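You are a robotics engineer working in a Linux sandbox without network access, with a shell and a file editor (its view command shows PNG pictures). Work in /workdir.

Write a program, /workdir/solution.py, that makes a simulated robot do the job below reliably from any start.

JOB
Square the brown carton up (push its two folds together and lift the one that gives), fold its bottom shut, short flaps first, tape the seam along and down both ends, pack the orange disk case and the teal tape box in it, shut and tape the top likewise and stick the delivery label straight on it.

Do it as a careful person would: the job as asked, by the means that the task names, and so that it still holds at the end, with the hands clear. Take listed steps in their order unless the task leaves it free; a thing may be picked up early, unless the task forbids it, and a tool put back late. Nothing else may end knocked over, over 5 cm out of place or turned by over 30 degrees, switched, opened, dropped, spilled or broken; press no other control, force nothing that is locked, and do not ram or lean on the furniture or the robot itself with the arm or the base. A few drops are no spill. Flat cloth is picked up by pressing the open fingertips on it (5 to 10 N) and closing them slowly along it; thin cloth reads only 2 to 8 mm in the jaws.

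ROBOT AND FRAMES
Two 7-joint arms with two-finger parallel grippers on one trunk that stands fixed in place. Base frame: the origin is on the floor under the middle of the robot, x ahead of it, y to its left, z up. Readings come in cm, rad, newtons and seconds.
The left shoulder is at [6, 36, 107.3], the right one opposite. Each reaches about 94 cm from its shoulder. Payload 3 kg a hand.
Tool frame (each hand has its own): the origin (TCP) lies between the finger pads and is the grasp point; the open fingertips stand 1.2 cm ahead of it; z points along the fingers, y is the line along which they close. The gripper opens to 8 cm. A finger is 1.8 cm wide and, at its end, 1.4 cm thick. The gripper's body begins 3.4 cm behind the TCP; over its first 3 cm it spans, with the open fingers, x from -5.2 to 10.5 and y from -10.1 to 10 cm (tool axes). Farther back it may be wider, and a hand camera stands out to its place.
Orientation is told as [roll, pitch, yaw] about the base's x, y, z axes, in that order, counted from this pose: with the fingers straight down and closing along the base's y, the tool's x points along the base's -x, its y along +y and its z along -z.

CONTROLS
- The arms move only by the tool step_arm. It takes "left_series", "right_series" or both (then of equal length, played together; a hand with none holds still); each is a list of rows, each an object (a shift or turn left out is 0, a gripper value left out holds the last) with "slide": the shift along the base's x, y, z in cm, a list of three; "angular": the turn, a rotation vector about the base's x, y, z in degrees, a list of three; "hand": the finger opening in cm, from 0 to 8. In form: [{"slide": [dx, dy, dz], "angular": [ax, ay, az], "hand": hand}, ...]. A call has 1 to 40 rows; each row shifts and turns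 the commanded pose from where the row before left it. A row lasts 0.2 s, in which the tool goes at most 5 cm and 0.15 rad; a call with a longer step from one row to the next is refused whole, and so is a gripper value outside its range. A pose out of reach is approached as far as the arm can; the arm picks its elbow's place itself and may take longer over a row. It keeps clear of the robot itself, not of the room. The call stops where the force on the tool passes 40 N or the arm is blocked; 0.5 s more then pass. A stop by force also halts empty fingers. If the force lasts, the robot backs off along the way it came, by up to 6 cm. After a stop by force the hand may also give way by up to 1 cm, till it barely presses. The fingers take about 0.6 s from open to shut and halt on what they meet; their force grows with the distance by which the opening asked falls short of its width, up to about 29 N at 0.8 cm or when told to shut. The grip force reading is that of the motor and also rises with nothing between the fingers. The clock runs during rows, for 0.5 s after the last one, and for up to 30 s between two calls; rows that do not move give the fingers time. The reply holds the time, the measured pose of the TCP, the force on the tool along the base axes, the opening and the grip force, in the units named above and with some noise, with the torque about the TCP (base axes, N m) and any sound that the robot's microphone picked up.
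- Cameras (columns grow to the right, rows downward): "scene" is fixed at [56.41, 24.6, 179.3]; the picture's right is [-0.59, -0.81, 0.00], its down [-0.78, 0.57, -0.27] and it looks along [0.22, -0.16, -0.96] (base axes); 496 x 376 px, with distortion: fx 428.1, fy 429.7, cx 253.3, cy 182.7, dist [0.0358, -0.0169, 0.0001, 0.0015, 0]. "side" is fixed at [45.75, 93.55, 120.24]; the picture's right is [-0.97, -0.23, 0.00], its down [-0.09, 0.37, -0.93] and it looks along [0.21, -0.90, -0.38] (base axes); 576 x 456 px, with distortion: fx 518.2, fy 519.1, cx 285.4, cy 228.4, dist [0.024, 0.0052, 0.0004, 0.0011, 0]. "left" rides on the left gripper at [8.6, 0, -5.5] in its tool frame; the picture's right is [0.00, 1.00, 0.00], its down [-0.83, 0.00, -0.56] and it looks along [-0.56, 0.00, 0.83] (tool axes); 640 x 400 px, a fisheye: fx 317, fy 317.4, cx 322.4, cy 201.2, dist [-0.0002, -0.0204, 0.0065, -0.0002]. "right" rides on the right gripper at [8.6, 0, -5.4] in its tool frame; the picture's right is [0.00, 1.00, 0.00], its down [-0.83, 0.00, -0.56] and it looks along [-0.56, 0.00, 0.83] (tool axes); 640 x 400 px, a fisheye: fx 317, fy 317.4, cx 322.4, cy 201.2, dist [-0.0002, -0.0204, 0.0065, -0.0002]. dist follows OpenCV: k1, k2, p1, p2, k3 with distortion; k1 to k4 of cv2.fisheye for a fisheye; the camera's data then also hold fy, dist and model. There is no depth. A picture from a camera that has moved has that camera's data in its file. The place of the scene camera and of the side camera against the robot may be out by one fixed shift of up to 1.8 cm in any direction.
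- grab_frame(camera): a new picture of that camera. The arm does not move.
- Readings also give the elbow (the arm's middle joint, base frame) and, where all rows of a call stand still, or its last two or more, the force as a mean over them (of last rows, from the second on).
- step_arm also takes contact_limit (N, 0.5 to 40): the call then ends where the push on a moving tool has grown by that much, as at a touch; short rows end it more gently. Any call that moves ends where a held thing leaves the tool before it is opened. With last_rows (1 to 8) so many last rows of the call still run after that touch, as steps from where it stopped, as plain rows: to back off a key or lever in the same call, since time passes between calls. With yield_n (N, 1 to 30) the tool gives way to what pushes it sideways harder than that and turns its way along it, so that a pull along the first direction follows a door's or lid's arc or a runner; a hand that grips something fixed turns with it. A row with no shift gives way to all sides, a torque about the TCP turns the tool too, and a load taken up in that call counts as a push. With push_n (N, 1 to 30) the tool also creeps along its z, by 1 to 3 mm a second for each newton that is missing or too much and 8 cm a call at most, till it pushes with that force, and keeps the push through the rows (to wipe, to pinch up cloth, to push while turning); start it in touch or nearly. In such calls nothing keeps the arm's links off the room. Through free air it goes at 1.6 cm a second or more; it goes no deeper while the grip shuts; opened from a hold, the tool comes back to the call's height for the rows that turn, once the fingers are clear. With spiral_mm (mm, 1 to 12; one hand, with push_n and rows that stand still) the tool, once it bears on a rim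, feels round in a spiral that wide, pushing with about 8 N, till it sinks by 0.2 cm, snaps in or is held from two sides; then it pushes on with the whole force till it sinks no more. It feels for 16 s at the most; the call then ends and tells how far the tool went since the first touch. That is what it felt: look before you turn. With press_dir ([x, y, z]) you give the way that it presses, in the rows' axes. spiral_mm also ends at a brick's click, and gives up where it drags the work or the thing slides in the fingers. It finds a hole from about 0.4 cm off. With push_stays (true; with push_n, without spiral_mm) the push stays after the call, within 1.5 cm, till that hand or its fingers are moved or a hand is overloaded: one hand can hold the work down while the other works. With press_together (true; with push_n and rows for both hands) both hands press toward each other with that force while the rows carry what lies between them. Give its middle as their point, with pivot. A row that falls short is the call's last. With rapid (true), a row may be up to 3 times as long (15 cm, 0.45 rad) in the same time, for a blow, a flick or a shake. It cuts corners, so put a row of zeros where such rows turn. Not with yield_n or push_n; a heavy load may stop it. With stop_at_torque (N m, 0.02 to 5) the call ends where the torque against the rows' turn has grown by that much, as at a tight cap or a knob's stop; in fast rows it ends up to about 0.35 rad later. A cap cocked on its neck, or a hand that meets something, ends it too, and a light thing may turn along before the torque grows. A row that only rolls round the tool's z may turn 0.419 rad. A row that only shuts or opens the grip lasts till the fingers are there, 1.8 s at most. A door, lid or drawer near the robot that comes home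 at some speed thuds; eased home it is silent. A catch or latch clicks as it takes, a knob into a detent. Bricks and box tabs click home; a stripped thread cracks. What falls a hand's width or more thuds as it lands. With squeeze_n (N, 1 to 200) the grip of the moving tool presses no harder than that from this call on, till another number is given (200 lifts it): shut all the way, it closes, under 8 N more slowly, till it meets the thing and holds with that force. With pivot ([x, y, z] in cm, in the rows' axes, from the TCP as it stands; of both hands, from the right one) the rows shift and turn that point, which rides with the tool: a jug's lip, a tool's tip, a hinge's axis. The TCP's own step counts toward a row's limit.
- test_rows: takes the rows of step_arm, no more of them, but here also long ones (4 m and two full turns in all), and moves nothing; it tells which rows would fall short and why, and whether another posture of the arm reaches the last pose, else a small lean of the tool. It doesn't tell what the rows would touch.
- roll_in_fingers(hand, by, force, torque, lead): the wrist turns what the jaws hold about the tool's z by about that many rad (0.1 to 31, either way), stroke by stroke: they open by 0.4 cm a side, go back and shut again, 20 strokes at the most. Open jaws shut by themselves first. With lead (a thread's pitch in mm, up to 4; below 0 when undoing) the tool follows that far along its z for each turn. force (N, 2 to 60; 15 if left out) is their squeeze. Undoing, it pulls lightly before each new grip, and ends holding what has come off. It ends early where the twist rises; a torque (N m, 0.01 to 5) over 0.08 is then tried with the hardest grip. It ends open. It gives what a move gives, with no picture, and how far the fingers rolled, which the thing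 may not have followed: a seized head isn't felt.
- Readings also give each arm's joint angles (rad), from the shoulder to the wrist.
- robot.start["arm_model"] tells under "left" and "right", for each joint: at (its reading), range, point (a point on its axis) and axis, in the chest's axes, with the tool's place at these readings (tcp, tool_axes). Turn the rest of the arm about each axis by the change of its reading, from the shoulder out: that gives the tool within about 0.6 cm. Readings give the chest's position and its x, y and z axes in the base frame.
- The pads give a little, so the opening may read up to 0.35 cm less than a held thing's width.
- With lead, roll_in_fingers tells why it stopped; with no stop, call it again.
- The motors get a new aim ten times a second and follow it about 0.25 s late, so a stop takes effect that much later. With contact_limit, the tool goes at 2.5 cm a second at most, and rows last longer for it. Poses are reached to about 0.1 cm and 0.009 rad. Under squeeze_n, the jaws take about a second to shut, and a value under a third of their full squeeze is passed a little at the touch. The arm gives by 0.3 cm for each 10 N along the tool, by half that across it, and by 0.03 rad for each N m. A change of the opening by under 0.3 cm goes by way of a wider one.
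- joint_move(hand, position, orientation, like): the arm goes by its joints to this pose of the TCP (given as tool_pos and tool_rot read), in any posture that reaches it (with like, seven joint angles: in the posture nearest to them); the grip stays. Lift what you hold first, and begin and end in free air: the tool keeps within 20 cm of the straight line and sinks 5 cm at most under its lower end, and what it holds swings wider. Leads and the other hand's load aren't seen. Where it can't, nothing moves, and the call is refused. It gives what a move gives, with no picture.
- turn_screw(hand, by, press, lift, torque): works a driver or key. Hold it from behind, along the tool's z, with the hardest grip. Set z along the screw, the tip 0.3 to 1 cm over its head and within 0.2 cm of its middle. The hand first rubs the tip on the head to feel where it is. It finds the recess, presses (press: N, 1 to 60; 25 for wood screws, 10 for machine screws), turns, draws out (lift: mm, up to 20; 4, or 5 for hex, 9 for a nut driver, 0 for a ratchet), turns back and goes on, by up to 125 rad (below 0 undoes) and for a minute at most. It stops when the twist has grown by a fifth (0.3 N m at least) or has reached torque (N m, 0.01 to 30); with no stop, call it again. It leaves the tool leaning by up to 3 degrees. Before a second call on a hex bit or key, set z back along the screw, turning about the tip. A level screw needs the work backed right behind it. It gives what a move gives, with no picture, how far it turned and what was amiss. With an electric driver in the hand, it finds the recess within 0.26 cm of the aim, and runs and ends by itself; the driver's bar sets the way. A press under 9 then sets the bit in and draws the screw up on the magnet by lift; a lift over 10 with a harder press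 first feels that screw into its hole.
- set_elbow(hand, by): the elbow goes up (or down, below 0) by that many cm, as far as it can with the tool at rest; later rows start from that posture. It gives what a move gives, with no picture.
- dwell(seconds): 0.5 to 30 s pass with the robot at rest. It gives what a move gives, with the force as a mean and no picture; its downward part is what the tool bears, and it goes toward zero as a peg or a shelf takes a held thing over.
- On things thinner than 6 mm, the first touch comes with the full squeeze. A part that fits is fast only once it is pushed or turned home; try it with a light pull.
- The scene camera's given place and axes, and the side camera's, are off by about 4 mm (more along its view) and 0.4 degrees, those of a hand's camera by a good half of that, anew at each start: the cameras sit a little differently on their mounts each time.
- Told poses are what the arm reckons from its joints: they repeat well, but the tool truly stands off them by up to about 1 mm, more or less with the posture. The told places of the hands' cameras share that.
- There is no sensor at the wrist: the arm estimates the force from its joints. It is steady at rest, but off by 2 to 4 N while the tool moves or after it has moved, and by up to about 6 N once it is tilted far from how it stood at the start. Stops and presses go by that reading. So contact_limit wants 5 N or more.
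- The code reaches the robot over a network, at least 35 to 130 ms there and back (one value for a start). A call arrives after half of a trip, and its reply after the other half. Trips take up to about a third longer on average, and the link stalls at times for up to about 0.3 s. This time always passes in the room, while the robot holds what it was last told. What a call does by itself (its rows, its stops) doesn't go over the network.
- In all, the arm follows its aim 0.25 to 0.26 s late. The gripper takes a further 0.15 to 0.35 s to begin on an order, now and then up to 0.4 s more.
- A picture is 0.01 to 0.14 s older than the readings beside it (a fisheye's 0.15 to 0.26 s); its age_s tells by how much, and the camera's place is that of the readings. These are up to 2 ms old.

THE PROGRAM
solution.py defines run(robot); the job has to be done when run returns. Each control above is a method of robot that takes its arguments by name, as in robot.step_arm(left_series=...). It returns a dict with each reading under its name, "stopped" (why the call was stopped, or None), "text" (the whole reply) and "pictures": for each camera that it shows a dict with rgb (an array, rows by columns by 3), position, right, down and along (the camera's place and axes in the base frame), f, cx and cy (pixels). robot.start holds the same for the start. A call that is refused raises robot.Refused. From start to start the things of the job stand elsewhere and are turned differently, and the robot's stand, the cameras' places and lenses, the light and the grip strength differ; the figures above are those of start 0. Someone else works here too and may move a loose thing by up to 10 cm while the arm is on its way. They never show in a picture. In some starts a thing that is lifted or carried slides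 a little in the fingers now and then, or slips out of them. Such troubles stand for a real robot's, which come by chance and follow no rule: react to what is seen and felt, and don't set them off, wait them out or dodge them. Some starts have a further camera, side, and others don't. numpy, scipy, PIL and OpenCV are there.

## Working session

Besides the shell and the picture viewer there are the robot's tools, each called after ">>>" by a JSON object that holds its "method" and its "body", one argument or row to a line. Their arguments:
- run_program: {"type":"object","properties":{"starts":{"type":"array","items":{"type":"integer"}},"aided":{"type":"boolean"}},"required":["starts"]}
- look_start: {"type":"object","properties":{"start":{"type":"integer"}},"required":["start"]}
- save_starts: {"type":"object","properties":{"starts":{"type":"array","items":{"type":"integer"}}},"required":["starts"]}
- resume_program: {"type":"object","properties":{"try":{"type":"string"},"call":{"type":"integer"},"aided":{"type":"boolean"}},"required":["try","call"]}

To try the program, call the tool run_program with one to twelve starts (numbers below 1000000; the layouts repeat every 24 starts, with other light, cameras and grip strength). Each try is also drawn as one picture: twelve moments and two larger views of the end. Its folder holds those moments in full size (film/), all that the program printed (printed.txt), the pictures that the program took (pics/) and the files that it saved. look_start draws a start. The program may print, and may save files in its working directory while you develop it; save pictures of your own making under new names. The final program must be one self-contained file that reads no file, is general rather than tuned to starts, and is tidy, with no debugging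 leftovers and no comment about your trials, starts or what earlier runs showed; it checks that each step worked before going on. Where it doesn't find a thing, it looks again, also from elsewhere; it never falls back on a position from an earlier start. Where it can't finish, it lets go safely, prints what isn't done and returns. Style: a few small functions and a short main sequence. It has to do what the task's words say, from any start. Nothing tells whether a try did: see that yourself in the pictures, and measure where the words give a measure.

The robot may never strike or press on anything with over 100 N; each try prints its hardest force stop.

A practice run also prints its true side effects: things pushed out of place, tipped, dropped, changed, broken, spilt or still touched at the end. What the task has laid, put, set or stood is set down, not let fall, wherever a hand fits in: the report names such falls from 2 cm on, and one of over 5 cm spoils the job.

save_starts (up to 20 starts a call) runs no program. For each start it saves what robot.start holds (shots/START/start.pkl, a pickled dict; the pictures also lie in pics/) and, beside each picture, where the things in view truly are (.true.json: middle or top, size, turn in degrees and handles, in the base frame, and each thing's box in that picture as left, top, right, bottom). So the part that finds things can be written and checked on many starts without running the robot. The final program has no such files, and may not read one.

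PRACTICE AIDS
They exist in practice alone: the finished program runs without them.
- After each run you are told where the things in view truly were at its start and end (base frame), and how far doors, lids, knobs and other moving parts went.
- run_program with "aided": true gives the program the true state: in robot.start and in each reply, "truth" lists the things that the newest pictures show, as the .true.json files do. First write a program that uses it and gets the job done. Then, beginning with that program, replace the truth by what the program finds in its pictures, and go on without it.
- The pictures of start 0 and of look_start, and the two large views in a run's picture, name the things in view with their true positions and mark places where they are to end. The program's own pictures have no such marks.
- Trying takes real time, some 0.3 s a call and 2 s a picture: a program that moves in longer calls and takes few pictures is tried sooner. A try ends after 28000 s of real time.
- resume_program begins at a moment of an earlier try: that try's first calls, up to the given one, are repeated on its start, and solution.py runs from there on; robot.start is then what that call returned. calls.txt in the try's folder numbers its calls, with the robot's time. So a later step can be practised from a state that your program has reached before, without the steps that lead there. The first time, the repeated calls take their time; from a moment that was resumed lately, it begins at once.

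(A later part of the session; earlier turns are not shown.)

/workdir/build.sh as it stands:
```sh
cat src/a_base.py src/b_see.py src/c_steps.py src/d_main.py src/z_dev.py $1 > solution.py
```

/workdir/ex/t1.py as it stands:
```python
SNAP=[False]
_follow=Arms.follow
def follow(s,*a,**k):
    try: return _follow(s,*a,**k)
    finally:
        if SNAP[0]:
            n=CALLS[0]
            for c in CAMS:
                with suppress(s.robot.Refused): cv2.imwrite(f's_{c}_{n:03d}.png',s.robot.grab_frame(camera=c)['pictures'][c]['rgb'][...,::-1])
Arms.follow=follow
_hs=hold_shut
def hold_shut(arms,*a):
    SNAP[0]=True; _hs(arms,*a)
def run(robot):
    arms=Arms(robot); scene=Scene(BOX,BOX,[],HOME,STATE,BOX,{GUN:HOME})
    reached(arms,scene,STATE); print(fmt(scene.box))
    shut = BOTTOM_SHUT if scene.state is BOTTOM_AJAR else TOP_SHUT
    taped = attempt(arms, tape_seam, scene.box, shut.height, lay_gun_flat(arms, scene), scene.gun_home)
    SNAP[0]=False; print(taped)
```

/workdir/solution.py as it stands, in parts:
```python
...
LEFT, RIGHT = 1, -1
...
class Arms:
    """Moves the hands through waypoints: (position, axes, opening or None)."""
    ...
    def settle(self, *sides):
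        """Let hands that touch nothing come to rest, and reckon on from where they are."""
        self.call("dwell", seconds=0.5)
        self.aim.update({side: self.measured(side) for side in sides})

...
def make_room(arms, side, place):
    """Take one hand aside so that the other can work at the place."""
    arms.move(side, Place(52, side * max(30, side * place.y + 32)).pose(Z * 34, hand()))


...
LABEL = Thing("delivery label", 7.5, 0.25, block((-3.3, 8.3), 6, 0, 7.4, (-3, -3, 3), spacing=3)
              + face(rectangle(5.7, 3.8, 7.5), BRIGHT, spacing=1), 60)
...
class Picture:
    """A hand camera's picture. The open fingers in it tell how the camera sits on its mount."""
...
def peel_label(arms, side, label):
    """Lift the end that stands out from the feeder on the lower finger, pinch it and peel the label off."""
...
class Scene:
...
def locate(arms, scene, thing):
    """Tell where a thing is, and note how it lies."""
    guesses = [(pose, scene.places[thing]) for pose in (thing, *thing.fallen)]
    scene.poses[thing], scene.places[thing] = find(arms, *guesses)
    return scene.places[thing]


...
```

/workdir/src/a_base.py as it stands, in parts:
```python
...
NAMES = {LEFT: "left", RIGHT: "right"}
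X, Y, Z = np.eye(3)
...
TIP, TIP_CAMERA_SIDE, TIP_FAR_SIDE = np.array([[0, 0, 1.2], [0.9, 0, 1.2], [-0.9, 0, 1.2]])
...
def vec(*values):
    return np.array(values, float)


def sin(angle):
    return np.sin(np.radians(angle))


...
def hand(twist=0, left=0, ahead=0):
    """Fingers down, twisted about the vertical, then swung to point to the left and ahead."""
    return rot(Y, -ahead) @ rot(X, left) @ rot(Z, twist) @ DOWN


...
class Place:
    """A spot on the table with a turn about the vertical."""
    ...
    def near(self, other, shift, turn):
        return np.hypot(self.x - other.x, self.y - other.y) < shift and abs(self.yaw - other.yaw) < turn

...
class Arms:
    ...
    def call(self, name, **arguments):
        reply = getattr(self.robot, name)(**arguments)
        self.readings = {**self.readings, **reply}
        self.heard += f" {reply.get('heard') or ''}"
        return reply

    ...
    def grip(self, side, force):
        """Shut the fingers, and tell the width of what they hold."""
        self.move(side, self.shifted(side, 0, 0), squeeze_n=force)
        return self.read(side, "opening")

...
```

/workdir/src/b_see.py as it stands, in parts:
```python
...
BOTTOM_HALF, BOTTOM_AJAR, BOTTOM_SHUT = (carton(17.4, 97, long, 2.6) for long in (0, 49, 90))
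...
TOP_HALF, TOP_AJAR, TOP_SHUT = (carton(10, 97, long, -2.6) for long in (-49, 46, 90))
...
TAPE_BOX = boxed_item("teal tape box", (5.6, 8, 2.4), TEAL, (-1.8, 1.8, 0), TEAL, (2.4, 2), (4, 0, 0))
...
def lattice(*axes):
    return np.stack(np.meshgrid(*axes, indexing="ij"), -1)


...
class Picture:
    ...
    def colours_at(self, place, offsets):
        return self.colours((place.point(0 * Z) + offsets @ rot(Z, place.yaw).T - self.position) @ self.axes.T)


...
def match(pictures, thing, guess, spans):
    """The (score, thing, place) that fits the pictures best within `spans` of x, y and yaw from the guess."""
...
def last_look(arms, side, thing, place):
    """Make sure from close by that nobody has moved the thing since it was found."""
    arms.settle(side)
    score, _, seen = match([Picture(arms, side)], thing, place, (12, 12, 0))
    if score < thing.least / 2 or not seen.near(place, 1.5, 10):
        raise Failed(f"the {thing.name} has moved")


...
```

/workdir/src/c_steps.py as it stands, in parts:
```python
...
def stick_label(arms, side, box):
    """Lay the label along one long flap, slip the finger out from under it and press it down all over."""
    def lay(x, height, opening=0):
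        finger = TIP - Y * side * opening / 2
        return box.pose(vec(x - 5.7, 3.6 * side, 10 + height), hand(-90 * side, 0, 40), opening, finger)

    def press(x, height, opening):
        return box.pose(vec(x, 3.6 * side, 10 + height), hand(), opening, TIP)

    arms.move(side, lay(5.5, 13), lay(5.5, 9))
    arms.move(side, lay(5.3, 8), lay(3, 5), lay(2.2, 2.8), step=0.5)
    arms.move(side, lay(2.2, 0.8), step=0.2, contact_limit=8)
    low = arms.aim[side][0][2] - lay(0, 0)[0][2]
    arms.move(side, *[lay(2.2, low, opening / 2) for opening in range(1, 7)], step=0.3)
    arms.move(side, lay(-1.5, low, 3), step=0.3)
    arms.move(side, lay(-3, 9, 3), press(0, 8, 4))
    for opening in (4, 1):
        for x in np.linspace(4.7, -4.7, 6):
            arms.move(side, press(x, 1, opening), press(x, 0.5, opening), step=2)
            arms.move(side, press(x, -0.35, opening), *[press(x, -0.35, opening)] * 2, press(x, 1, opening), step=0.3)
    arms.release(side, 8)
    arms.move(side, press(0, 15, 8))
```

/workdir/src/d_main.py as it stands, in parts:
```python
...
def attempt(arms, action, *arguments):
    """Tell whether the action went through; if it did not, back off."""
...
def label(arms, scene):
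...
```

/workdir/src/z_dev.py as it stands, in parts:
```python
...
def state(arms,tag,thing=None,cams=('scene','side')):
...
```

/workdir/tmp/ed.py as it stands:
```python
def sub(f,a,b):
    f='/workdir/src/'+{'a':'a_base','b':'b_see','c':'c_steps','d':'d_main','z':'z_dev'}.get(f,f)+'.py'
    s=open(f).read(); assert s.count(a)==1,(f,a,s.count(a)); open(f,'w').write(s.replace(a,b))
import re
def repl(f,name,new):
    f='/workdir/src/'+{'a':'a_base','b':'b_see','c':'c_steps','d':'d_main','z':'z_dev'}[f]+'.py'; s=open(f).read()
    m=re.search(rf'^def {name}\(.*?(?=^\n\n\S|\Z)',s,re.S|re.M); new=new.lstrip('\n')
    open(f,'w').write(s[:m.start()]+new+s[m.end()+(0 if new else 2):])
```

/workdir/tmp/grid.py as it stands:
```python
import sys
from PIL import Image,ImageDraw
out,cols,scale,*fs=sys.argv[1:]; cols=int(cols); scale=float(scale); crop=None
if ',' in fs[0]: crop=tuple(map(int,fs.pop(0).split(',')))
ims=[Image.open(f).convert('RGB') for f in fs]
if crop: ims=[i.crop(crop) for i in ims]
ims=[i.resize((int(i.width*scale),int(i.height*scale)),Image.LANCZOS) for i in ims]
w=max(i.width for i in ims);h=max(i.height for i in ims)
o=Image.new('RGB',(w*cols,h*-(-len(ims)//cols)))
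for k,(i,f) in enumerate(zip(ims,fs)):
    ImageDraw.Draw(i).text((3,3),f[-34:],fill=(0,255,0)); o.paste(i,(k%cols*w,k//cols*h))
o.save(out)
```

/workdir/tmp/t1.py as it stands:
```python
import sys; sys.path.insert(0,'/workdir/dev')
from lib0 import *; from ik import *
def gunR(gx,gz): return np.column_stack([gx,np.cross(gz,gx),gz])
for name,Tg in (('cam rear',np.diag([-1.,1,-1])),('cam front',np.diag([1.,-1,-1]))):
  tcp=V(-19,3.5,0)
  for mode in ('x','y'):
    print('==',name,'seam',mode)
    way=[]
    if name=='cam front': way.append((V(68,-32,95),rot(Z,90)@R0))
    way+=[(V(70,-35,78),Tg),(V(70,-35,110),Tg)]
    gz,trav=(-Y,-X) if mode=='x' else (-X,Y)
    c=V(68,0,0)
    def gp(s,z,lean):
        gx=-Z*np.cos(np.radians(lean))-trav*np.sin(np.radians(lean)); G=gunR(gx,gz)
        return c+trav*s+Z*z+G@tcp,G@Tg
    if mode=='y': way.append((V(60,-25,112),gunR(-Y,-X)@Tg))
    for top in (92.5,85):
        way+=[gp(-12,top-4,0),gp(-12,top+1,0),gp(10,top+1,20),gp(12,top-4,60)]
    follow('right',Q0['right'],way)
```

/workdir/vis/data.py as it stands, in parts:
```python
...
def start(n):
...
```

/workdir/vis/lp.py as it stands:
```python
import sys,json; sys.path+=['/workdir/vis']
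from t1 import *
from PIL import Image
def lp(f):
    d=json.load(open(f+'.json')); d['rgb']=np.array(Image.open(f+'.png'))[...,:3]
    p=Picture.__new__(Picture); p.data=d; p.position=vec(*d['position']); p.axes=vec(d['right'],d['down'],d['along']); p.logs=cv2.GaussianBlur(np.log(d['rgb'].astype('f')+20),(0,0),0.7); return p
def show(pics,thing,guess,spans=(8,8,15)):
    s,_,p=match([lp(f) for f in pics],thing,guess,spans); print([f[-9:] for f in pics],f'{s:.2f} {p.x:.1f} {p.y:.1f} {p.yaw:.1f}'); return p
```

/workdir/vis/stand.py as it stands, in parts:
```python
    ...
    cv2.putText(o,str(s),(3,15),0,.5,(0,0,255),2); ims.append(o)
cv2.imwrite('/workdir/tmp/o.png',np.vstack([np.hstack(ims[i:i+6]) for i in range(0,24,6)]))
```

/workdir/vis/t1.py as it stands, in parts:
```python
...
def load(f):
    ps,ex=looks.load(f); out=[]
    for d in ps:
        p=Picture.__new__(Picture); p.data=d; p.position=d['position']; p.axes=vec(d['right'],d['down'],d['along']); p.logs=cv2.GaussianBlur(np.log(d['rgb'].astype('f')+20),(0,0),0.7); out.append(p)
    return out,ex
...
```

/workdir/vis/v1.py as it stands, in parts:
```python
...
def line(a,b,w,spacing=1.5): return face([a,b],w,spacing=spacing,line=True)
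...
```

View /workdir/tmp/g.png

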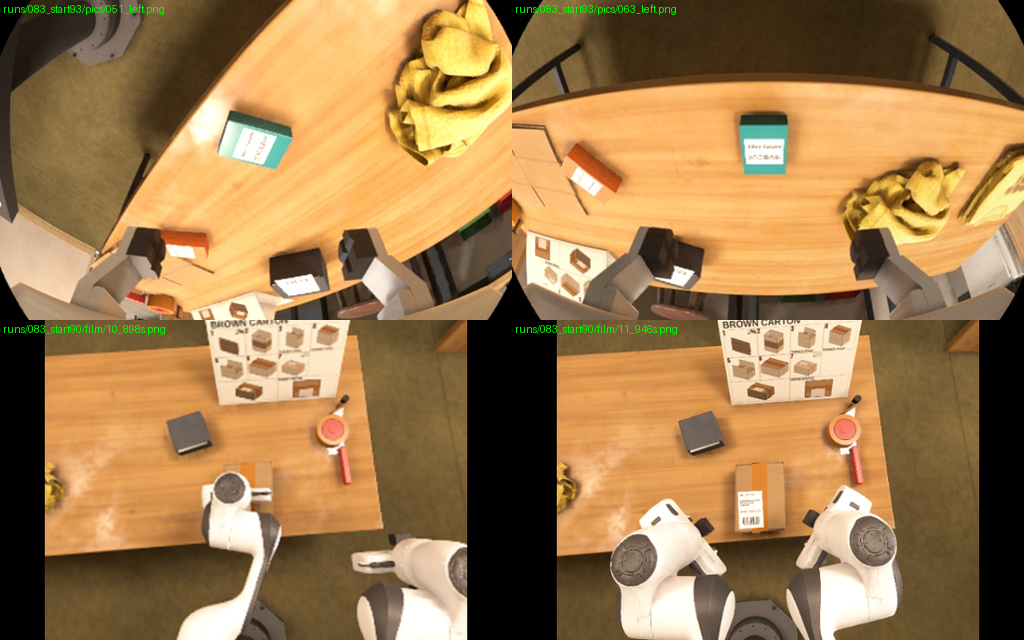

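```bash
cd /workdir && cat > vis/check.py <<'E'
# sheet of the tape tails (bottom near/far, top near/far) and the final top of each try
from lp import *
import glob
ims=[]
for run in sys.argv[1:]:
    fs=sorted(f[:-4] for f in glob.glob(run+'/pics/*.png') if f.endswith(('left.png','right.png')))
    ps=[(f,json.load(open(f+'.json'))) for f in fs]; rowims=[]
    tails=[]
    for i,(f,d) in enumerate(ps[:-1]):
        g,e=ps[i+1]
        if f.endswith('left') and g.endswith('right') and d['position'][0]<50 and d['position'][2]<104.5 and d['along'][0]>.5 and e['position'][0]>72 and e['along'][0]<0: tails.append((i,f,g))
    bottom=[t for t in tails if ps[t[0]][1]['position'][2]>99][-1:]; top=[t for t in tails if ps[t[0]][1]['position'][2]<99][-1:]
    for (i,f,g),thing in [(t,BOTTOM_SHUT) for t in bottom]+[(t,TOP_SHUT) for t in top]:
        d=ps[i][1]; box=match([lp(ps[i-2][0]),lp(ps[i-1][0])],thing,Place(d['position'][0]+23.6,d['position'][1]),(4,4,8))[2]
        for p,sg in ((lp(f),-1),(lp(g),1)):
            o=lattice(sg*10.85,np.arange(-8,8,.1),thing.height-np.arange(-.5,10.5,.1))[0].transpose(1,0,2)
            im=np.clip((np.exp(p.colours_at(box,o))-20)*1.5,0,255).astype('u1')[...,::-1].copy()
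            for k in range(11): cv2.line(im,(0,int((k+.5)*10)),(14 if k%5==0 else 6,int((k+.5)*10)),(255,255,255))
            rowims.append(im)
    while len(rowims)<4: rowims.append(np.zeros((110,160,3),'u1'))
    last=[lp(f) for f,_ in ps[-2:]]; box=match(last,TOP_SHUT,Place(67,-6),(8,14,20))[2]
    o=lattice(np.arange(-12,12,.15),np.arange(8.2,-8.3,-.15)[:110],10)[:,:,0].transpose(1,0,2)
    rowims.append(np.clip(np.exp(last[0].colours_at(box,o))-20,0,255).astype('u1')[...,::-1].copy())
    im=np.hstack(rowims); cv2.putText(im,run[-7:],(18,104),0,.45,(0,255,255)); ims.append(im)
if len(ims)%2: ims.append(ims[0]*0)
h=len(ims)//2; cv2.imwrite('/workdir/tmp/o.png',np.hstack([np.vstack(ims[:h]),np.full((110*h,8,3),255,'u1'),np.vstack(ims[h:])]))
E
cd vis && time python3 check.py ../runs/083_start*
```

```text
real	0m34.700s
user	0m34.503s
sys	0m0.180s
```

View /workdir/tmp/o.png

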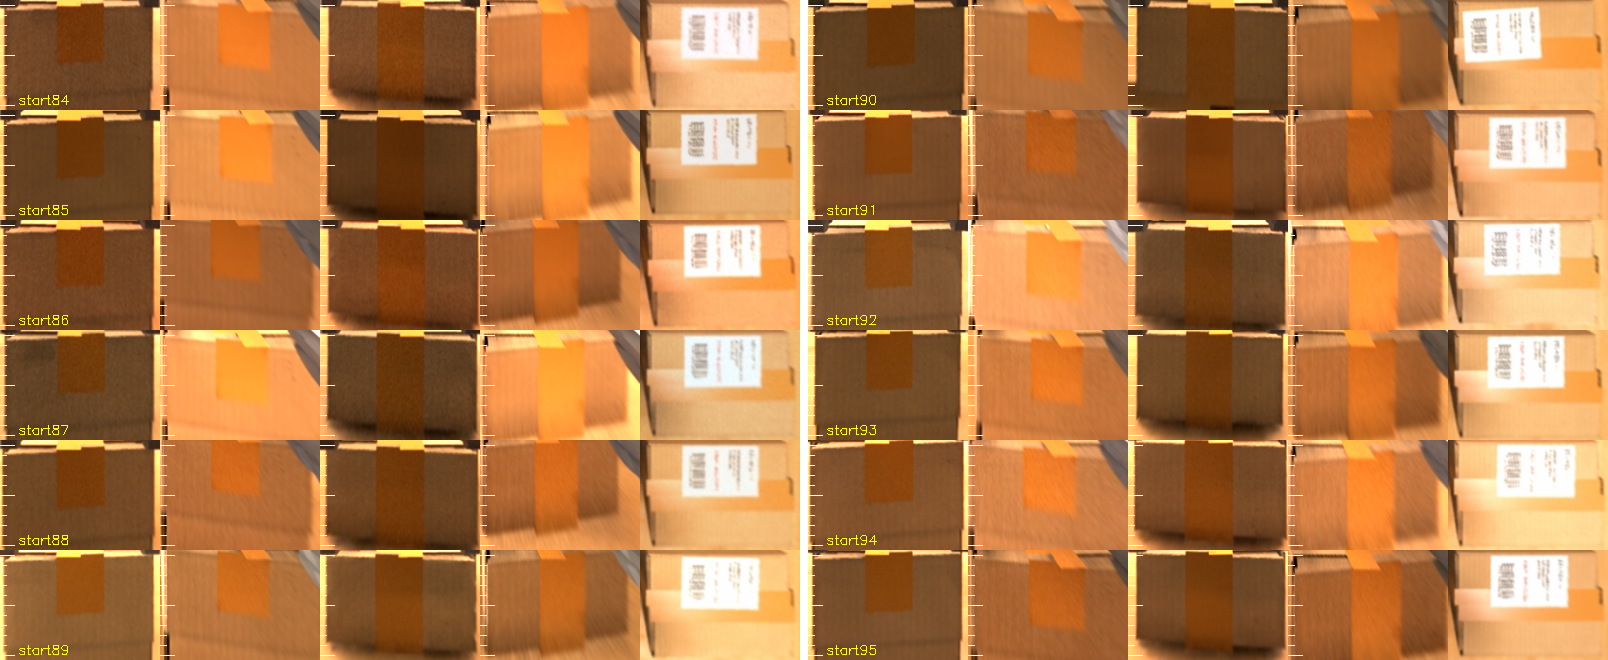

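```bash
cd /workdir && cat > ex/l1.py <<'E'
def run(robot):
    arms=Arms(robot); box=Place(66.9,-10.7,-.8); scene=Scene(Place(67,-4),box,[],None,TOP_SHUT,box,{LABEL:Place(91.3,7.6,14)},{})
    locate(arms,scene,LABEL); make_room(arms,RIGHT,box); state(arms,'before',cams=('scene',))
    _move=arms.move
    def move(*a,**k):
        r=_move(*a,**k); state(arms,f'line {sys._getframe(1).f_lineno}',cams=('scene','right')); return r
    arms.move=move
    peel_label(arms,LEFT,scene.places[LABEL])
    arms.settle(RIGHT); p=Picture(arms,RIGHT); print('idle hand sees',match([p],TOP_SHUT,box,(12,12,45))[::2])
E
sh build.sh ex/l1.py; grep -n "def peel_label" -A14 solution.py | cut -c1-90
```

```text
799:def peel_label(arms, side, label):
800-    """Lift the end that stands out from the feeder on the lower finger, pinch it and 
801-    def pose(x, height, opening=None):
802-        return label.pose(vec(x - 5.7, 0, 7.5 + height), hand(-90 * side, 0, 45), open
803-
804-    arms.move(side, pose(-5, 18, 8), pose(-2, 8))
805-    last_look(arms, side, LABEL, label)
806-    arms.move(side, pose(-2, 7, 2.8), pose(-2, 0), step=1.5)
807-    arms.move(side, pose(1.9, 0), step=0.5)
808-    arms.move(side, pose(2.1, 1.9), step=0.3)
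809-    arms.grip(side, 200)
810-    arms.move(side, pose(2.4, 3.5), pose(4.5, 8), pose(2, 11), step=0.5)
811-    arms.move(side, pose(-4, 16))
812-
813-
```

>>> {"method": "resume_program", "body": {
  "try": "083_start90",
  "call": 358,
  "aided": true
}}

```text
start 90: the program ran to its end; ended at 871 s after 32 calls; force stops 0; side effects: delivery label is still touched; picture: runs/084_start90/film.png
truly, at the start (base frame, cm): brown carton middle [65.9, -9.1, 75.2], turned -80.0 degrees; orange disk case middle [74.2, 8.9, 76.7], turned 116.0 degrees; brown carton inside top [61.8, -9.8, 82.8], turned -80.0 degrees; teal tape box middle [68.0, 22.8, 76.2], turned -166.0 degrees; delivery label middle [91.4, 7.6, 82.5], turned -76.0 degrees; brown carton front bottom flap middle [57.4, -10.6, 75.2], turned to 0.0 degrees (shut 90.0, open 0.0); brown carton left bottom flap middle [57.3, -7.6, 75.8], turned to 0.0 degrees (shut 90.0, open 0.0); brown carton back bottom flap middle [60.1, -25.4, 76.1], turned to 0.0 degrees (shut 90.0, open 0.0); brown carton right bottom flap middle [61.0, -28.3, 75.4], turned to -0.0 degrees (shut 90.0, open 0.0); brown carton left wall middle [65.4, -6.1, 75.8], turned to 2.0 degrees (shut 90.0, open 0.0); brown carton back wall middle [68.6, -23.8, 76.1], turned to 178.0 degrees (shut 90.0, open 0.0); brown carton right wall middle [69.1, -26.8, 75.4], turned to 2.0 degrees (shut 90.0, open 0.0); brown carton left top flap middle [73.5, -4.6, 75.8], turned to 0.0 degrees (shut 90.0, open 0.0); brown carton front top flap middle [74.4, -7.5, 75.2], turned to 0.0 degrees (shut 90.0, open 0.0); brown carton back top flap middle [77.1, -22.3, 76.1], turned to 0.0 degrees (shut 90.0, open 0.0); brown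 carton right top flap middle [77.2, -25.3, 75.4], turned to -0.0 degrees (shut 90.0, open 0.0)
truly, at the end (base frame, cm): brown carton middle [70.3, -17.8, 80.0], turned 177.0 degrees; orange disk case middle [70.4, -9.3, 77.1], turned -5.0 degrees; brown carton inside top [70.8, -10.1, 75.8], turned 177.0 degrees; teal tape box middle [70.4, -9.4, 80.0], turned -5.0 degrees; delivery label middle [84.1, 5.7, 95.1], turned -76.0 degrees; brown carton back top flap middle [70.3, -6.2, 84.8], turned to 90.5 degrees (shut 90.0, open 0.0); brown carton left top flap middle [77.3, -10.7, 83.9], turned to 98.3 degrees (shut 90.0, open 0.0); brown carton back wall middle [70.6, -2.4, 80.0], turned to 92.6 degrees (shut 90.0, open 0.0); label feeder middle [93.9, 8.2, 78.7], turned -76.0 degrees; brown carton left wall middle [81.1, -10.7, 80.0], turned to 87.4 degrees (shut 90.0, open 0.0); brown carton front top flap middle [70.5, -14.0, 84.8], turned to 90.4 degrees (shut 90.0, open 0.0); brown carton right top flap middle [63.5, -9.5, 83.8], turned to 99.1 degrees (shut 90.0, open 0.0); brown carton left bottom flap middle [77.3, -10.7, 75.8], turned to 93.5 degrees (shut 90.0, open 0.0); brown carton back bottom flap middle [70.3, -6.2, 75.2], turned to 89.9 degrees (shut 90.0, open 0.0); brown carton right wall middle [59.8, -9.4, 80.0], turned to 87.4 degrees (shut 90.0, open 0.0); brown carton front bottom flap middle [70.5, -14.0, 75.2], turned to 90.0 degrees (shut 90.0, open 0.0)
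truly, parts that move: brown carton front bottom flap turns from 90 (shut) to 0 (open) degrees: 0 at the start, -2 to 90.5 on the way, 90 at the end; brown carton left bottom flap turns from 90 (shut) to 0 (open) degrees: 0 at the start, 0 to 164.3 on the way, 93.5 at the end; brown carton back bottom flap turns from 90 (shut) to 0 (open) degrees: 0 at the start, 0 to 90.5 on the way, 89.9 at the end; brown carton right bottom flap turns from 90 (shut) to 0 (open) degrees: -0 at the start, -0 to 164.4 on the way, 93.7 at the end; brown carton left wall turns from 90 (shut) to 0 (open) degrees: 2 at the start, 2 to 135 on the way, 87.4 at the end; brown carton back wall turns from 90 (shut) to 0 (open) degrees: 178 at the start, 45 to 178 on the way, 92.6 at the end; brown carton right wall turns from 90 (shut) to 0 (open) degrees: 2 at the start, 2 to 135 on the way, 87.4 at the end; brown carton left top flap turns from 90 (shut) to 0 (open) degrees: 0 at the start, -48 to 165.9 on the way, 98.3 at the end
before #6 67.12 -10.60 -0.6 z 5.00 th 87.4 Kb=90 lb=94 rb=94 Kt=90 ft=90 lt=99 rt=99 FL [-1.  -1.2 -0.7] FR [-1.1  1.6  1.8]
line 804 #9 67.12 -10.60 -0.6 z 5.00 th 87.4 Kb=90 fb=90 lb=94 rb=94 Kt=90 ft=90 lt=99 rt=99 FL [ 0.2 -0.2  0.5] FR [-0.9 -0.6  1.5]
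line 806 #14 67.19 -10.64 -0.7 z 5.00 th 87.4 Kb=90 fb=90 lb=94 rb=94 Kt=90 ft=90 lt=99 rt=99 FL [-0.9 -1.1 -1.5] FR [-1.4 -1.3  0.8]
line 807 #17 70.44 -9.79 -3.7 z 5.75 th 87.4 Kb=90 fb=90 lb=94 rb=94 Kt=90 ft=90 lt=99 rt=99 FL [-0.1 -1.3 -2.2] FR [-1.5 -1.2  0. ]
line 808 #20 70.43 -10.09 -3.5 z 5.00 th 87.4 Kb=90 fb=90 lb=94 rb=94 Kt=90 ft=90 lt=98 rt=99 FL [ 0.6 -0.8 -2.2] FR [-1.8 -1.2  0.4]
line 168 #23 70.43 -10.09 -3.5 z 5.00 th 87.4 Kb=90 fb=90 lb=94 rb=94 Kt=90 ft=90 lt=98 rt=99 FL [ 1.6  0.1 -0.2] FR [-1.4 -1.1  0.5]
line 810 #26 70.43 -10.09 -3.5 z 5.00 th 87.4 Kb=90 fb=90 lb=94 rb=94 Kt=90 ft=90 lt=98 rt=99 FL [ 2.1  0.  -3.6] FR [-1.4 -1.3  0.5]
line 811 #29 70.43 -10.09 -3.6 z 5.00 th 87.4 Kb=90 fb=90 lb=94 Kt=90 ft=90 lt=98 rt=99 FL [ 1.4 -1.  -2.3] FR [-1.8 -1.   0.9]
idle hand sees (np.float64(0.5370325446128845), Place(x=np.float64(70.16000000000001), y=np.float64(-10.069999999999999), yaw=np.float64(-4.0694833127815775)))
```

```bash
cd /workdir && ls runs/084_start90/pics | grep png | tr '\n' ' '; cd runs/084_start90/pics; f=$(ls *right.png | sed -n '2,4p'); g=$(ls *scene.png | sed -n '4p'); cd /workdir; python3 tmp/grid.py tmp/g.png 2 1.1 $(for k in $f $g; do echo runs/084_start90/pics/$k; done); cat runs/084_start90/moves.txt | cut -c1-170
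```

```text
405_right.png 409_left.png 411_scene.png 413_scene.png 414_right.png 416_left.png 418_scene.png 419_right.png 421_scene.png 422_right.png 424_scene.png 425_right.png 427_scene.png 428_right.png 430_scene.png 431_right.png 433_scene.png 434_right.png 436_right.png 437_scene.png #1 make_room:181 t844.5 | l p[56.92 3.34 108.87] F[-0.5 -1.9 -1.0] o8.0 g0 | r p[52.03 -29.92 108.92] F[0.2 -0.6 0.4] o8.0 g0  
#2 take_pictures:429 t846.6 | l p[78.31 12.4 102.98] F[-0.9 -0.3 -0.1] o8.0 g0 | r p[52.03 -29.89 108.98] F[-1.5 0.0 -0.1] o8.0 g0  
#3 take_pictures:430 t847.6 | l p[78.31 12.4 103.04] F[-1.5 -0.8 -0.3] o8.0 g0 | r p[51.98 -29.91 108.98] F[-1.2 0.2 0.0] o8.0 g0  
#5 make_room:181 t849.5 | l p[78.31 12.42 103.04] F[-1.0 -1.2 -0.7] o8.0 g0 | r p[52.04 -42.65 109.03] F[-1.1 1.6 1.8] o8.0 g0  
#7 peel_label:804 t852.8 | l p[83.06 5.33 91.38] F[0.2 -0.2 0.5] o8.0 g0 | r p[52.02 -42.67 109.0] F[-0.9 -0.6 1.5] o8.0 g0  
#10 last_look:446 t854.0 | l p[83.06 5.38 91.35] F[0.8 -0.7 -0.1] o8.0 g0 | r p[52.0 -42.64 108.97] F[-1.1 -0.4 1.5] o8.0 g0  
#12 peel_label:806 t856.0 | l p[83.22 5.28 84.21] F[-0.9 -1.1 -1.5] o4.28 g0 | r p[51.89 -42.62 109.02] F[-1.4 -1.3 0.8] o8.0 g0  
#15 peel_label:807 t858.4 | l p[86.89 6.06 84.25] F[-0.1 -1.3 -2.2] o2.82 g0 | r p[51.91 -42.65 108.99] F[-1.5 -1.2 0.0] o8.0 g0  
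#18 peel_label:808 t860.5 | l p[87.09 6.47 85.26] F[0.6 -0.8 -2.2] o2.82 g0 | r p[51.97 -42.64 108.96] F[-1.8 -1.2 0.4] o8.0 g0  
#21 peel_label:809 t861.8 | l p[87.0 6.44 85.07] F[1.6 0.1 -0.2] o0.03 g43 | r p[52.0 -42.64 108.94] F[-1.4 -1.1 0.5] o8.0 g0  
#24 peel_label:810 t867.1 | l p[86.9 6.37 94.35] F[2.1 0.0 -3.6] o0.03 g44 | r p[51.96 -42.65 108.96] F[-1.4 -1.3 0.5] o8.0 g0  
#27 peel_label:811 t868.4 | l p[81.1 4.92 99.39] F[1.4 -1.0 -2.3] o0.03 g44 | r p[51.94 -42.65 108.97] F[-1.8 -1.0 0.9] o8.0 g0  
#30 run:1174 t869.7 | l p[81.12 4.95 99.35] F[1.5 -0.9 -2.3] o0.03 g44 | r p[51.96 -42.64 108.96] F[-2.0 -0.7 0.6] o8.0 g0  
```

View /workdir/tmp/g.png

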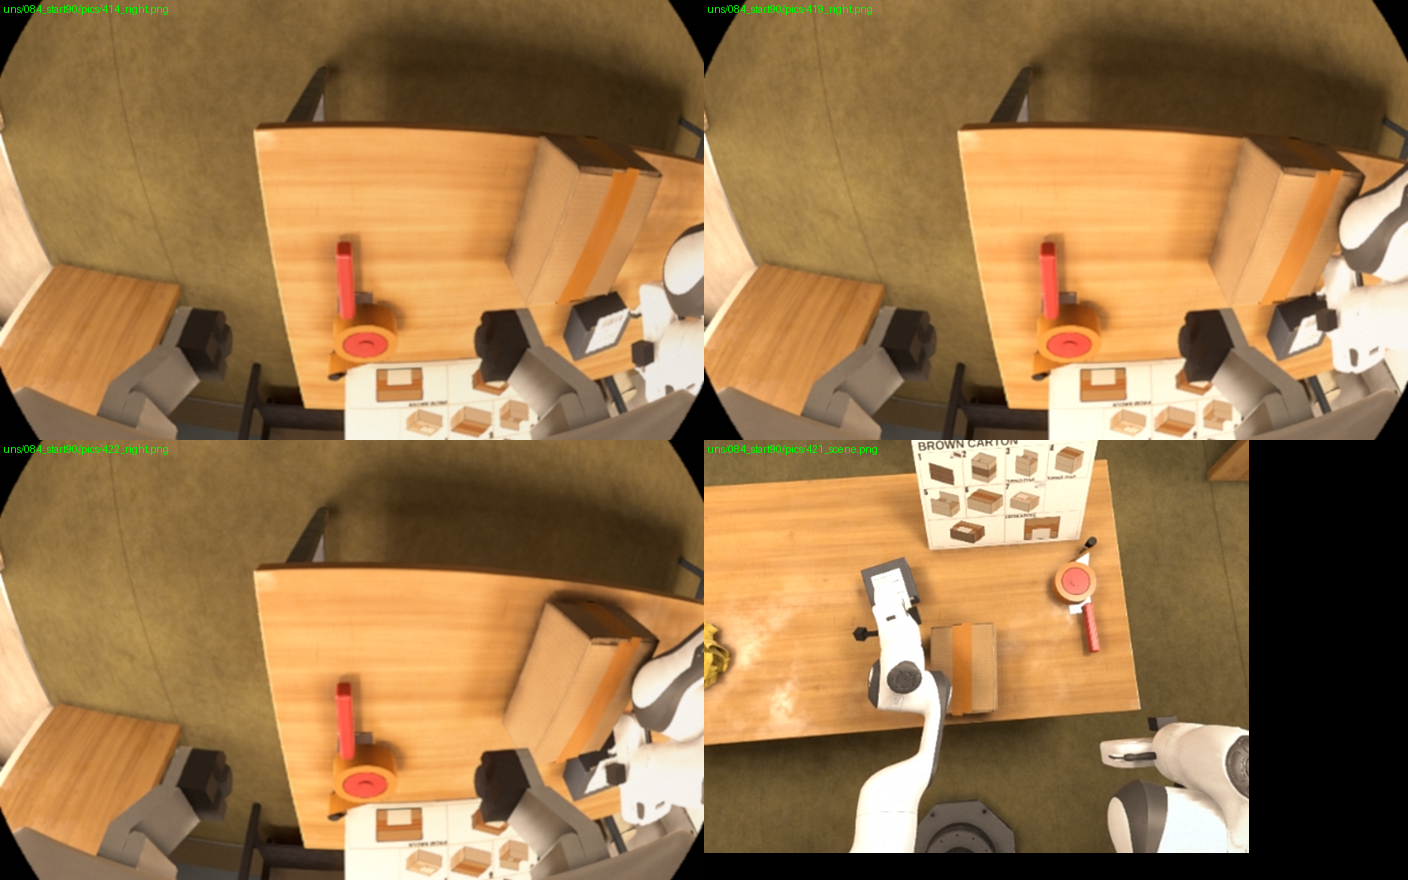

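```bash
cd /workdir && grep -A22 "^#15 " runs/084_start90/texts.txt | grep -E "left_(joint|elbow|tool)"; ls shots | head -30 | tr '\n' ' '; python3 - <<'E'
import pickle,glob,json,numpy as np
s=pickle.load(open(sorted(glob.glob('/workdir/shots/*/start.pkl'))[0],'rb'))
print(s['arm_model']['left'])
for k in range(24):
    T={}
    for f in glob.glob(f'/workdir/shots/{k}/pics/*.true.json')+glob.glob(f'/workdir/shots/{k}/*.true.json'):
        t=json.load(open(f)); t=t.get('things',t) if isinstance(t,dict) else t
        T.update({x['name']:x for x in t})
    l,g=T.get('delivery label'),T.get('red tape gun')
    if l: 
        a=np.radians(l['yaw']+90); print(k,l['centre'][:2],l['yaw']+90,'wrist y %.1f %.1f'%(l['centre'][1]-18*np.sin(a),l['centre'][1]-29*np.sin(a)),'gun',g and g['centre'][:2])
E
```

```text
left_tool_pos: [86.89, 6.06, 84.25]
left_tool_rot: [0.792, -0.005, -1.328]
left_joint angles: [-2.168, -1.511, 2.056, 1.045, 0.848, 0.445, -1.018]
left_elbow: [29.88, 13.81, 105.29]
0 1 10 11 12 13 14 15 16 17 18 19 2 20 21 22 23 3 4 5 6 7 8 9 {'at': [-0.10891, -0.45815, 0.01658, 2.68798, 0.0082, 0.91193, -0.09861], 'range': [[-2.86234, 2.86234], [-1.72788, 1.72788], [-2.86234, 2.86234], [0.10472, 3.03687], [-2.86234, 2.86234], [-0.57596, 3.12414], [-3.64774, 2.07694]], 'point': [[6.0, 36.0, 0.0], [6.0, 36.0, 0.0], [-7.89, 34.48, 28.34], [-0.52, 35.15, 31.99], [34.72, 38.59, 14.99], [34.72, 38.59, 14.99], [43.47, 39.47, 4.29]], 'axis': [[0.0, 0.0, -1.0], [-0.1087, 0.9941, 0.0], [0.4397, 0.0481, -0.8969], [-0.0938, 0.9956, 0.0074], [-0.7866, -0.0786, 0.6124], [-0.0988, 0.9951, 0.0009], [0.0003, -0.0009, 1.0]], 'slides': [False, False, False, False, False, False, False], 'tcp': [43.47, 39.48, -5.71], 'tool_axes': [[-1.0, -0.0004, 0.0003], [-0.0004, 1.0, 0.0009], [-0.0003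, 0.0009, -1.0]]}
0 [89.5, 28.2] -13.0 wrist y 32.2 34.7 gun None
1 [89.5, 27.5] 0.0 wrist y 27.5 27.5 gun [75.4, -28.6]
2 [92.0, 9.9] -30.0 wrist y 18.9 24.4 gun [70.9, -48.3]
3 [87.1, 7.2] 3.0 wrist y 6.3 5.7 gun None
4 [87.0, 8.3] 13.0 wrist y 4.3 1.8 gun [70.0, -46.7]
5 [90.1, 17.7] 11.0 wrist y 14.3 12.2 gun [79.4, -37.2]
6 [89.6, -5.3] 20.0 wrist y -11.5 -15.2 gun None
7 [92.5, 28.5] 9.0 wrist y 25.7 24.0 gun [86.8, -32.6]
8 [89.8, 8.0] 2.0 wrist y 7.4 7.0 gun [71.4, -48.9]
9 [84.6, 27.5] -17.0 wrist y 32.8 36.0 gun [74.9, -38.2]
10 [90.0, 5.5] -14.0 wrist y 9.9 12.5 gun None
11 [82.2, 13.2] 26.0 wrist y 5.3 0.5 gun [77.3, -50.6]
12 [87.5, 20.4] -16.0 wrist y 25.4 28.4 gun None
13 [86.6, 30.5] -6.0 wrist y 32.4 33.5 gun None
14 [89.5, 17.5] 0.0 wrist y 17.5 17.5 gun None
15 [89.5, 17.5] 0.0 wrist y 17.5 17.5 gun None
16 [89.9, 26.0] -12.0 wrist y 29.7 32.0 gun None
17 [87.1, 14.7] -33.0 wrist y 24.5 30.5 gun [76.6, -39.8]
18 [91.4, 7.6] 14.0 wrist y 3.2 0.6 gun None
19 [85.9, 36.7] -28.0 wrist y 45.2 50.3 gun [78.4, -28.6]
20 [91.0, 8.7] 21.0 wrist y 2.2 -1.7 gun [70.9, -39.5]
21 [89.7, 13.7] -29.0 wrist y 22.4 27.8 gun [77.6, -48.1]
22 [90.8, 11.6] -25.0 wrist y 19.2 23.9 gun [72.5, -42.1]
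23 [89.0, 7.7] -10.0 wrist y 10.8 12.7 gun None
```

```bash
cd /workdir && cat > tmp/fk.py <<'E'
import pickle,glob,numpy as np
from scipy.spatial.transform import Rotation as R
from scipy.optimize import least_squares
np.set_printoptions(precision=2,suppress=True)
M=pickle.load(open('/workdir/shots/0/start.pkl','rb'))['arm_model']['left']
def fk(q):
    A,t=np.eye(3),np.zeros(3); pts=[];axs=[]
    for k in range(7):
        p,a=np.array(M['point'][k]),np.array(M['axis'][k]); pts.append(A@p+t+[0,0,107.3]); axs.append(A@a)
        B=R.from_rotvec(a*(q[k]-M['at'][k])).as_matrix(); t=A@(p-B@p)+t; A=A@B
    return A@M['tcp']+t+[0,0,107.3],A@np.array(M['tool_axes']).T,pts,axs
if __name__=='__main__':
    q0=np.array([-2.168,-1.511,2.056,1.045,0.848,0.445,-1.018]); p0,A0,pts,axs=fk(q0); print(p0)
    q=q0
    for dz in (0,3,6,9,12,15,18,21):
        f=lambda q:np.r_[fk(q)[0]-p0,20*R.from_matrix(fk(q)[1]@A0.T).as_rotvec(),.3*(fk(q)[2][3][2]-pts[3][2]-dz),.01*(q-q0)]
        q=least_squares(f,q).x; _,_,P,X=fk(q); print(dz,'elbow',P[3],'wrist',P[5],'ax6',X[5],'bulge',P[5]-10*X[5],q)
E
python3 tmp/fk.py
```

```text
[86.97  6.13 84.18]
0 elbow [ 29.9   13.83 105.35] wrist [66.45  5.83 93.38] ax6 [0.15 0.92 0.37] bulge [64.92 -3.34 89.68] [-2.17 -1.51  2.06  1.04  0.85  0.45 -1.02]
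3 elbow [ 31.06  15.09 108.35] wrist [66.79  7.22 94.05] ax6 [0.28 0.84 0.47] bulge [64.02 -1.14 89.32] [-2.25 -1.37  2.29  1.09  0.43  0.35 -0.84]
6 elbow [ 32.93  17.98 111.35] wrist [67.84  9.29 95.58] ax6 [0.47 0.63 0.62] bulge [63.13  2.98 89.43] [-2.41 -1.23  2.56  1.1  -0.16  0.33 -0.52]
9 elbow [ 35.49  23.25 113.16] wrist [69.42 10.9  97.71] ax6 [0.63 0.33 0.7 ] bulge [63.1   7.59 90.7 ] [-2.71 -1.14  3.03  1.05 -0.91  0.46 -0.17]
12 elbow [ 35.42  23.37 113.74] wrist [69.24 11.14 97.94] ax6 [0.64 0.31 0.7 ] bulge [62.86  8.   90.91] [-2.71 -1.12  3.04  1.08 -0.94  0.45 -0.15]
15 elbow [ 35.35  23.48 114.26] wrist [69.06 11.34 98.18] ax6 [0.64 0.3  0.7 ] bulge [62.63  8.36 91.13] [-2.71 -1.1   3.04  1.11 -0.96  0.44 -0.13]
18 elbow [ 35.27  23.59 114.74] wrist [68.89 11.53 98.4 ] ax6 [0.65 0.28 0.71] bulge [62.41  8.69 91.34] [-2.72 -1.09  3.05  1.13 -0.97  0.43 -0.12]
21 elbow [ 35.2   23.68 115.19] wrist [68.73 11.7  98.62] ax6 [0.65 0.27 0.71] bulge [62.21  8.99 91.54] [-2.72 -1.07  3.05  1.15 -0.99  0.43 -0.1 ]
```

```bash
cd /workdir && cat > ex/l1.py <<'E'
def run(robot):
    arms=Arms(robot); box=Place(66.9,-10.7,-.8); label=Place(91.3,7.6,14); side=LEFT
    make_room(arms,RIGHT,box)
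    def pose(x, height, opening=None): return label.pose(vec(x - 5.7, 0, 7.5 + height), hand(-90 * side, 0, 45), opening, TIP)
    def show(t): state(arms,t,cams=('scene',)); print('    ',arms.readings['left_joint angles'],arms.readings['left_elbow'],arms.readings['left_tool_pos'])
    arms.move(side, pose(-5, 18, 8), pose(-2, 8)); show('above')
    print(arms.call('set_elbow',hand='left',by=8)['text'][:200]); show('elbow')
    last_look(arms, side, LABEL, label)
    arms.move(side, pose(-2, 7, 2.8), pose(-2, 0), step=1.5); show('down')
    arms.move(side, pose(1.9, 0), step=0.5); show('in')
    arms.move(side, pose(2.1, 1.9), step=0.3)
    arms.grip(side, 200)
    arms.move(side, pose(2.4, 3.5), pose(4.5, 8), pose(2, 11), step=0.5)
    arms.move(side, pose(-4, 16)); show('off')
    stick_label(arms,side,box); show('stuck')
E
sh build.sh ex/l1.py
```

```text
(no output)
```

>>> {"method": "resume_program", "body": {
  "try": "083_start90",
  "call": 358,
  "aided": true
}}

```text
start 90: the program ran to its end; ended at 929 s after 49 calls; force stops 0; side effects: none; picture: runs/085_start90/film.png
truly, at the start (base frame, cm): brown carton middle [65.9, -9.1, 75.2], turned -80.0 degrees; orange disk case middle [74.2, 8.9, 76.7], turned 116.0 degrees; brown carton inside top [61.8, -9.8, 82.8], turned -80.0 degrees; teal tape box middle [68.0, 22.8, 76.2], turned -166.0 degrees; delivery label middle [91.4, 7.6, 82.5], turned -76.0 degrees; brown carton front bottom flap middle [57.4, -10.6, 75.2], turned to 0.0 degrees (shut 90.0, open 0.0); brown carton left bottom flap middle [57.3, -7.6, 75.8], turned to 0.0 degrees (shut 90.0, open 0.0); brown carton back bottom flap middle [60.1, -25.4, 76.1], turned to 0.0 degrees (shut 90.0, open 0.0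); brown carton right bottom flap middle [61.0, -28.3, 75.4], turned to -0.0 degrees (shut 90.0, open 0.0); brown carton left wall middle [65.4, -6.1, 75.8], turned to 2.0 degrees (shut 90.0, open 0.0); brown carton back wall middle [68.6, -23.8, 76.1], turned to 178.0 degrees (shut 90.0, open 0.0); brown carton right wall middle [69.1, -26.8, 75.4], turned to 2.0 degrees (shut 90.0, open 0.0); brown carton left top flap middle [73.5, -4.6, 75.8], turned to 0.0 degrees (shut 90.0, open 0.0); brown carton front top flap middle [74.4, -7.5, 75.2], turned to 0.0 degrees (shut 90.0, open 0.0); brown carton back top flap middle [77.1, -22.3, 76.1], turned to 0.0 degrees (shut 90.0, open 0.0); brown carton right top flap middle [77.2, -25.3, 75.4], turned to -0.0 degrees (shut 90.0, open 0.0)
truly, at the end (base frame, cm): brown carton middle [67.4, -18.3, 80.0], turned 179.0 degrees; delivery label middle [67.0, -7.3, 85.0], turned -91.0 degrees; brown carton back top flap middle [67.0, -6.8, 84.8], turned to 90.4 degrees (shut 90.0, open 0.0); brown carton front top flap middle [67.5, -14.5, 84.8], turned to 90.4 degrees (shut 90.0, open 0.0); brown carton right top flap middle [60.3, -10.4, 83.8], turned to 99.3 degrees (shut 90.0, open 0.0); brown carton left top flap middle [74.1, -10.9, 83.9], turned to 98.5 degrees (shut 90.0, open 0.0); brown carton back wall middle [67.0, -3.0, 80.0], turned to 92.6 degrees (shut 90.0, open 0.0); brown carton right wall middle [56.5, -10.5, 80.0], turned to 87.4 degrees (shut 90.0, open 0.0); brown carton left wall middle [77.9, -10.8, 80.0], turned to 87.4 degrees (shut 90.0, open 0.0); brown carton front bottom flap middle [67.5, -14.5, 75.2], turned to 89.9 degrees (shut 90.0, open 0.0); label feeder middle [93.9, 8.2, 78.7],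 turned -76.0 degrees
truly, parts that move: brown carton front bottom flap turns from 90 (shut) to 0 (open) degrees: 0 at the start, 0 to 90 on the way, 89.9 at the end; brown carton left bottom flap turns from 90 (shut) to 0 (open) degrees: 0 at the start, 0 to 0 on the way, 0 at the end; brown carton back bottom flap turns from 90 (shut) to 0 (open) degrees: 0 at the start, 0 to 0 on the way, 0 at the end; brown carton right bottom flap turns from 90 (shut) to 0 (open) degrees: -0 at the start, -0 to -0 on the way, -0 at the end; brown carton left wall turns from 90 (shut) to 0 (open) degrees: 2 at the start, 2 to 87.4 on the way, 87.4 at the end; brown carton back wall turns from 90 (shut) to 0 (open) degrees: 178 at the start, 92.6 to 178 on the way, 92.6 at the end; brown carton right wall turns from 90 (shut) to 0 (open) degrees: 2 at the start, 2 to 87.4 on the way, 87.4 at the end; brown carton left top flap turns from 90 (shut) to 0 (open) degrees: 0 at the start, 0 to 98.6 on the way, 98.5 at the end
above #3 67.12 -10.61 -0.6 z 5.01 th 87.4 fb=90 Kt=90 ft=90 lt=99 rt=99 FL [-0.7 -0.9 -0.6] FR [-1.3  0.3  0. ]
     [-1.986, -1.299, 2.054, 1.349, 0.833, 0.435, -1.121] [25.41, 10.2, 112.11] [83.0, 5.56, 91.48]
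time_s: 849.1
left_tool_pos: [82.98, 5.56, 91.44]
left_tool_rot: [0.782, 0.002, -1.327]
left_contact_force: [1.8, 0.2, -1.8]
left_wrist_torque: [-0.11, -0.12, -0.14]
left_opening: 8.0
left_grip_force:
elbow #5 67.12 -10.61 -0.6 z 5.01 th 87.4 fb=90 Kt=90 ft=90 lt=99 rt=99 FL [ 1.8  0.2 -1.8] FR [-1.2  0.2  0.1]
     [-2.274, -0.979, 2.51, 1.405, -0.194, 0.309, -0.529] [29.1, 16.3, 119.43] [82.98, 5.56, 91.44]
down #9 67.12 -10.61 -0.6 z 5.01 th 87.4 fb=90 Kt=90 ft=90 lt=99 rt=99 FL [-0.7 -1.6 -0.7] FR [-1.1  0.4  0.6]
     [-2.297, -1.143, 2.508, 1.337, -0.209, 0.23, -0.429] [30.61, 15.59, 114.28] [83.02, 5.58, 83.36]
in #11 67.12 -10.61 -0.6 z 5.01 th 87.4 fb=90 Kt=90 ft=90 lt=99 rt=99 FL [-0.3 -1.1 -1.2] FR [-1.  -0.2  0. ]
     [-2.416, -1.232, 2.564, 1.115, -0.18, 0.316, -0.504] [33.01, 18.09, 111.29] [86.73, 6.54, 83.37]
off #16 67.12 -10.61 -0.6 z 5.01 th 87.4 fb=90 Kt=90 ft=90 lt=99 rt=99 FL [ 0.4 -0.4 -2.3] FR [-1.1 -0.5  1.1]
     [-2.098, -0.874, 2.337, 1.51, 0.021, 0.365, -0.712] [25.21, 14.89, 123.2] [81.02, 5.08, 99.38]
stuck #49 67.21 -10.65 -0.9 z 5.01 th 87.4 fb=90 Kt=90 ft=90 lt=98 rt=99 FL [ 0.4 -1.9 -2.6] FR [-1.1 -0.9 -0.1]
     [-2.018, -0.869, 2.295, 1.164, 0.63, 1.356, 0.33] [23.51, 13.69, 123.5] [66.88, -7.08, 101.38]
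```

```bash
cd /workdir/tmp && cat > e1.py <<'E'
from ed import *
sub('c','''    arms.move(side, pose(-5, 18, 8), pose(-2, 8))
''','''    arms.move(side, pose(-5, 18, 8), pose(-2, 8))
    arms.call("set_elbow", hand=NAMES[side], by=8)  # keeps the wrist off the carton
''')
sub('c','''    arms.move(side, lay(5.5, 13), lay(5.5, 9))
''','''    score, _, seen = match([Picture(arms, -side)], TOP_SHUT, box, (12, 12, 45))
    if score > TOP_SHUT.least and not seen.near(box, 1, 2):
        box = seen
    arms.move(side, lay(5.5, 13), lay(5.5, 9))
''')
E
python3 e1.py; cd ..; cat > ex/s1.py <<'E'
def run(robot):
    arms=Arms(robot); _f=arms.follow
    def follow(ways,**k):
        if len(ways[next(iter(ways))])<20: return _f(ways,**k)
        w=ways[LEFT]
        for i in range(0,len(w),8):
            try: _f({LEFT:w[i:i+8]},**k)
            finally: L=arms.readings; print(i,L['left_tool_pos'],np.round(arms.aim[LEFT][0],2),L['left_contact_force'],L['left_joint angles'],L['left_elbow'])
    arms.follow=follow
    attempt(arms,slide,TAPE_BOX,Place(60.5,16.9,208),Place(59.5,41.2,90))
E
sh build.sh ex/s1.py
```

```text
(no output)
```

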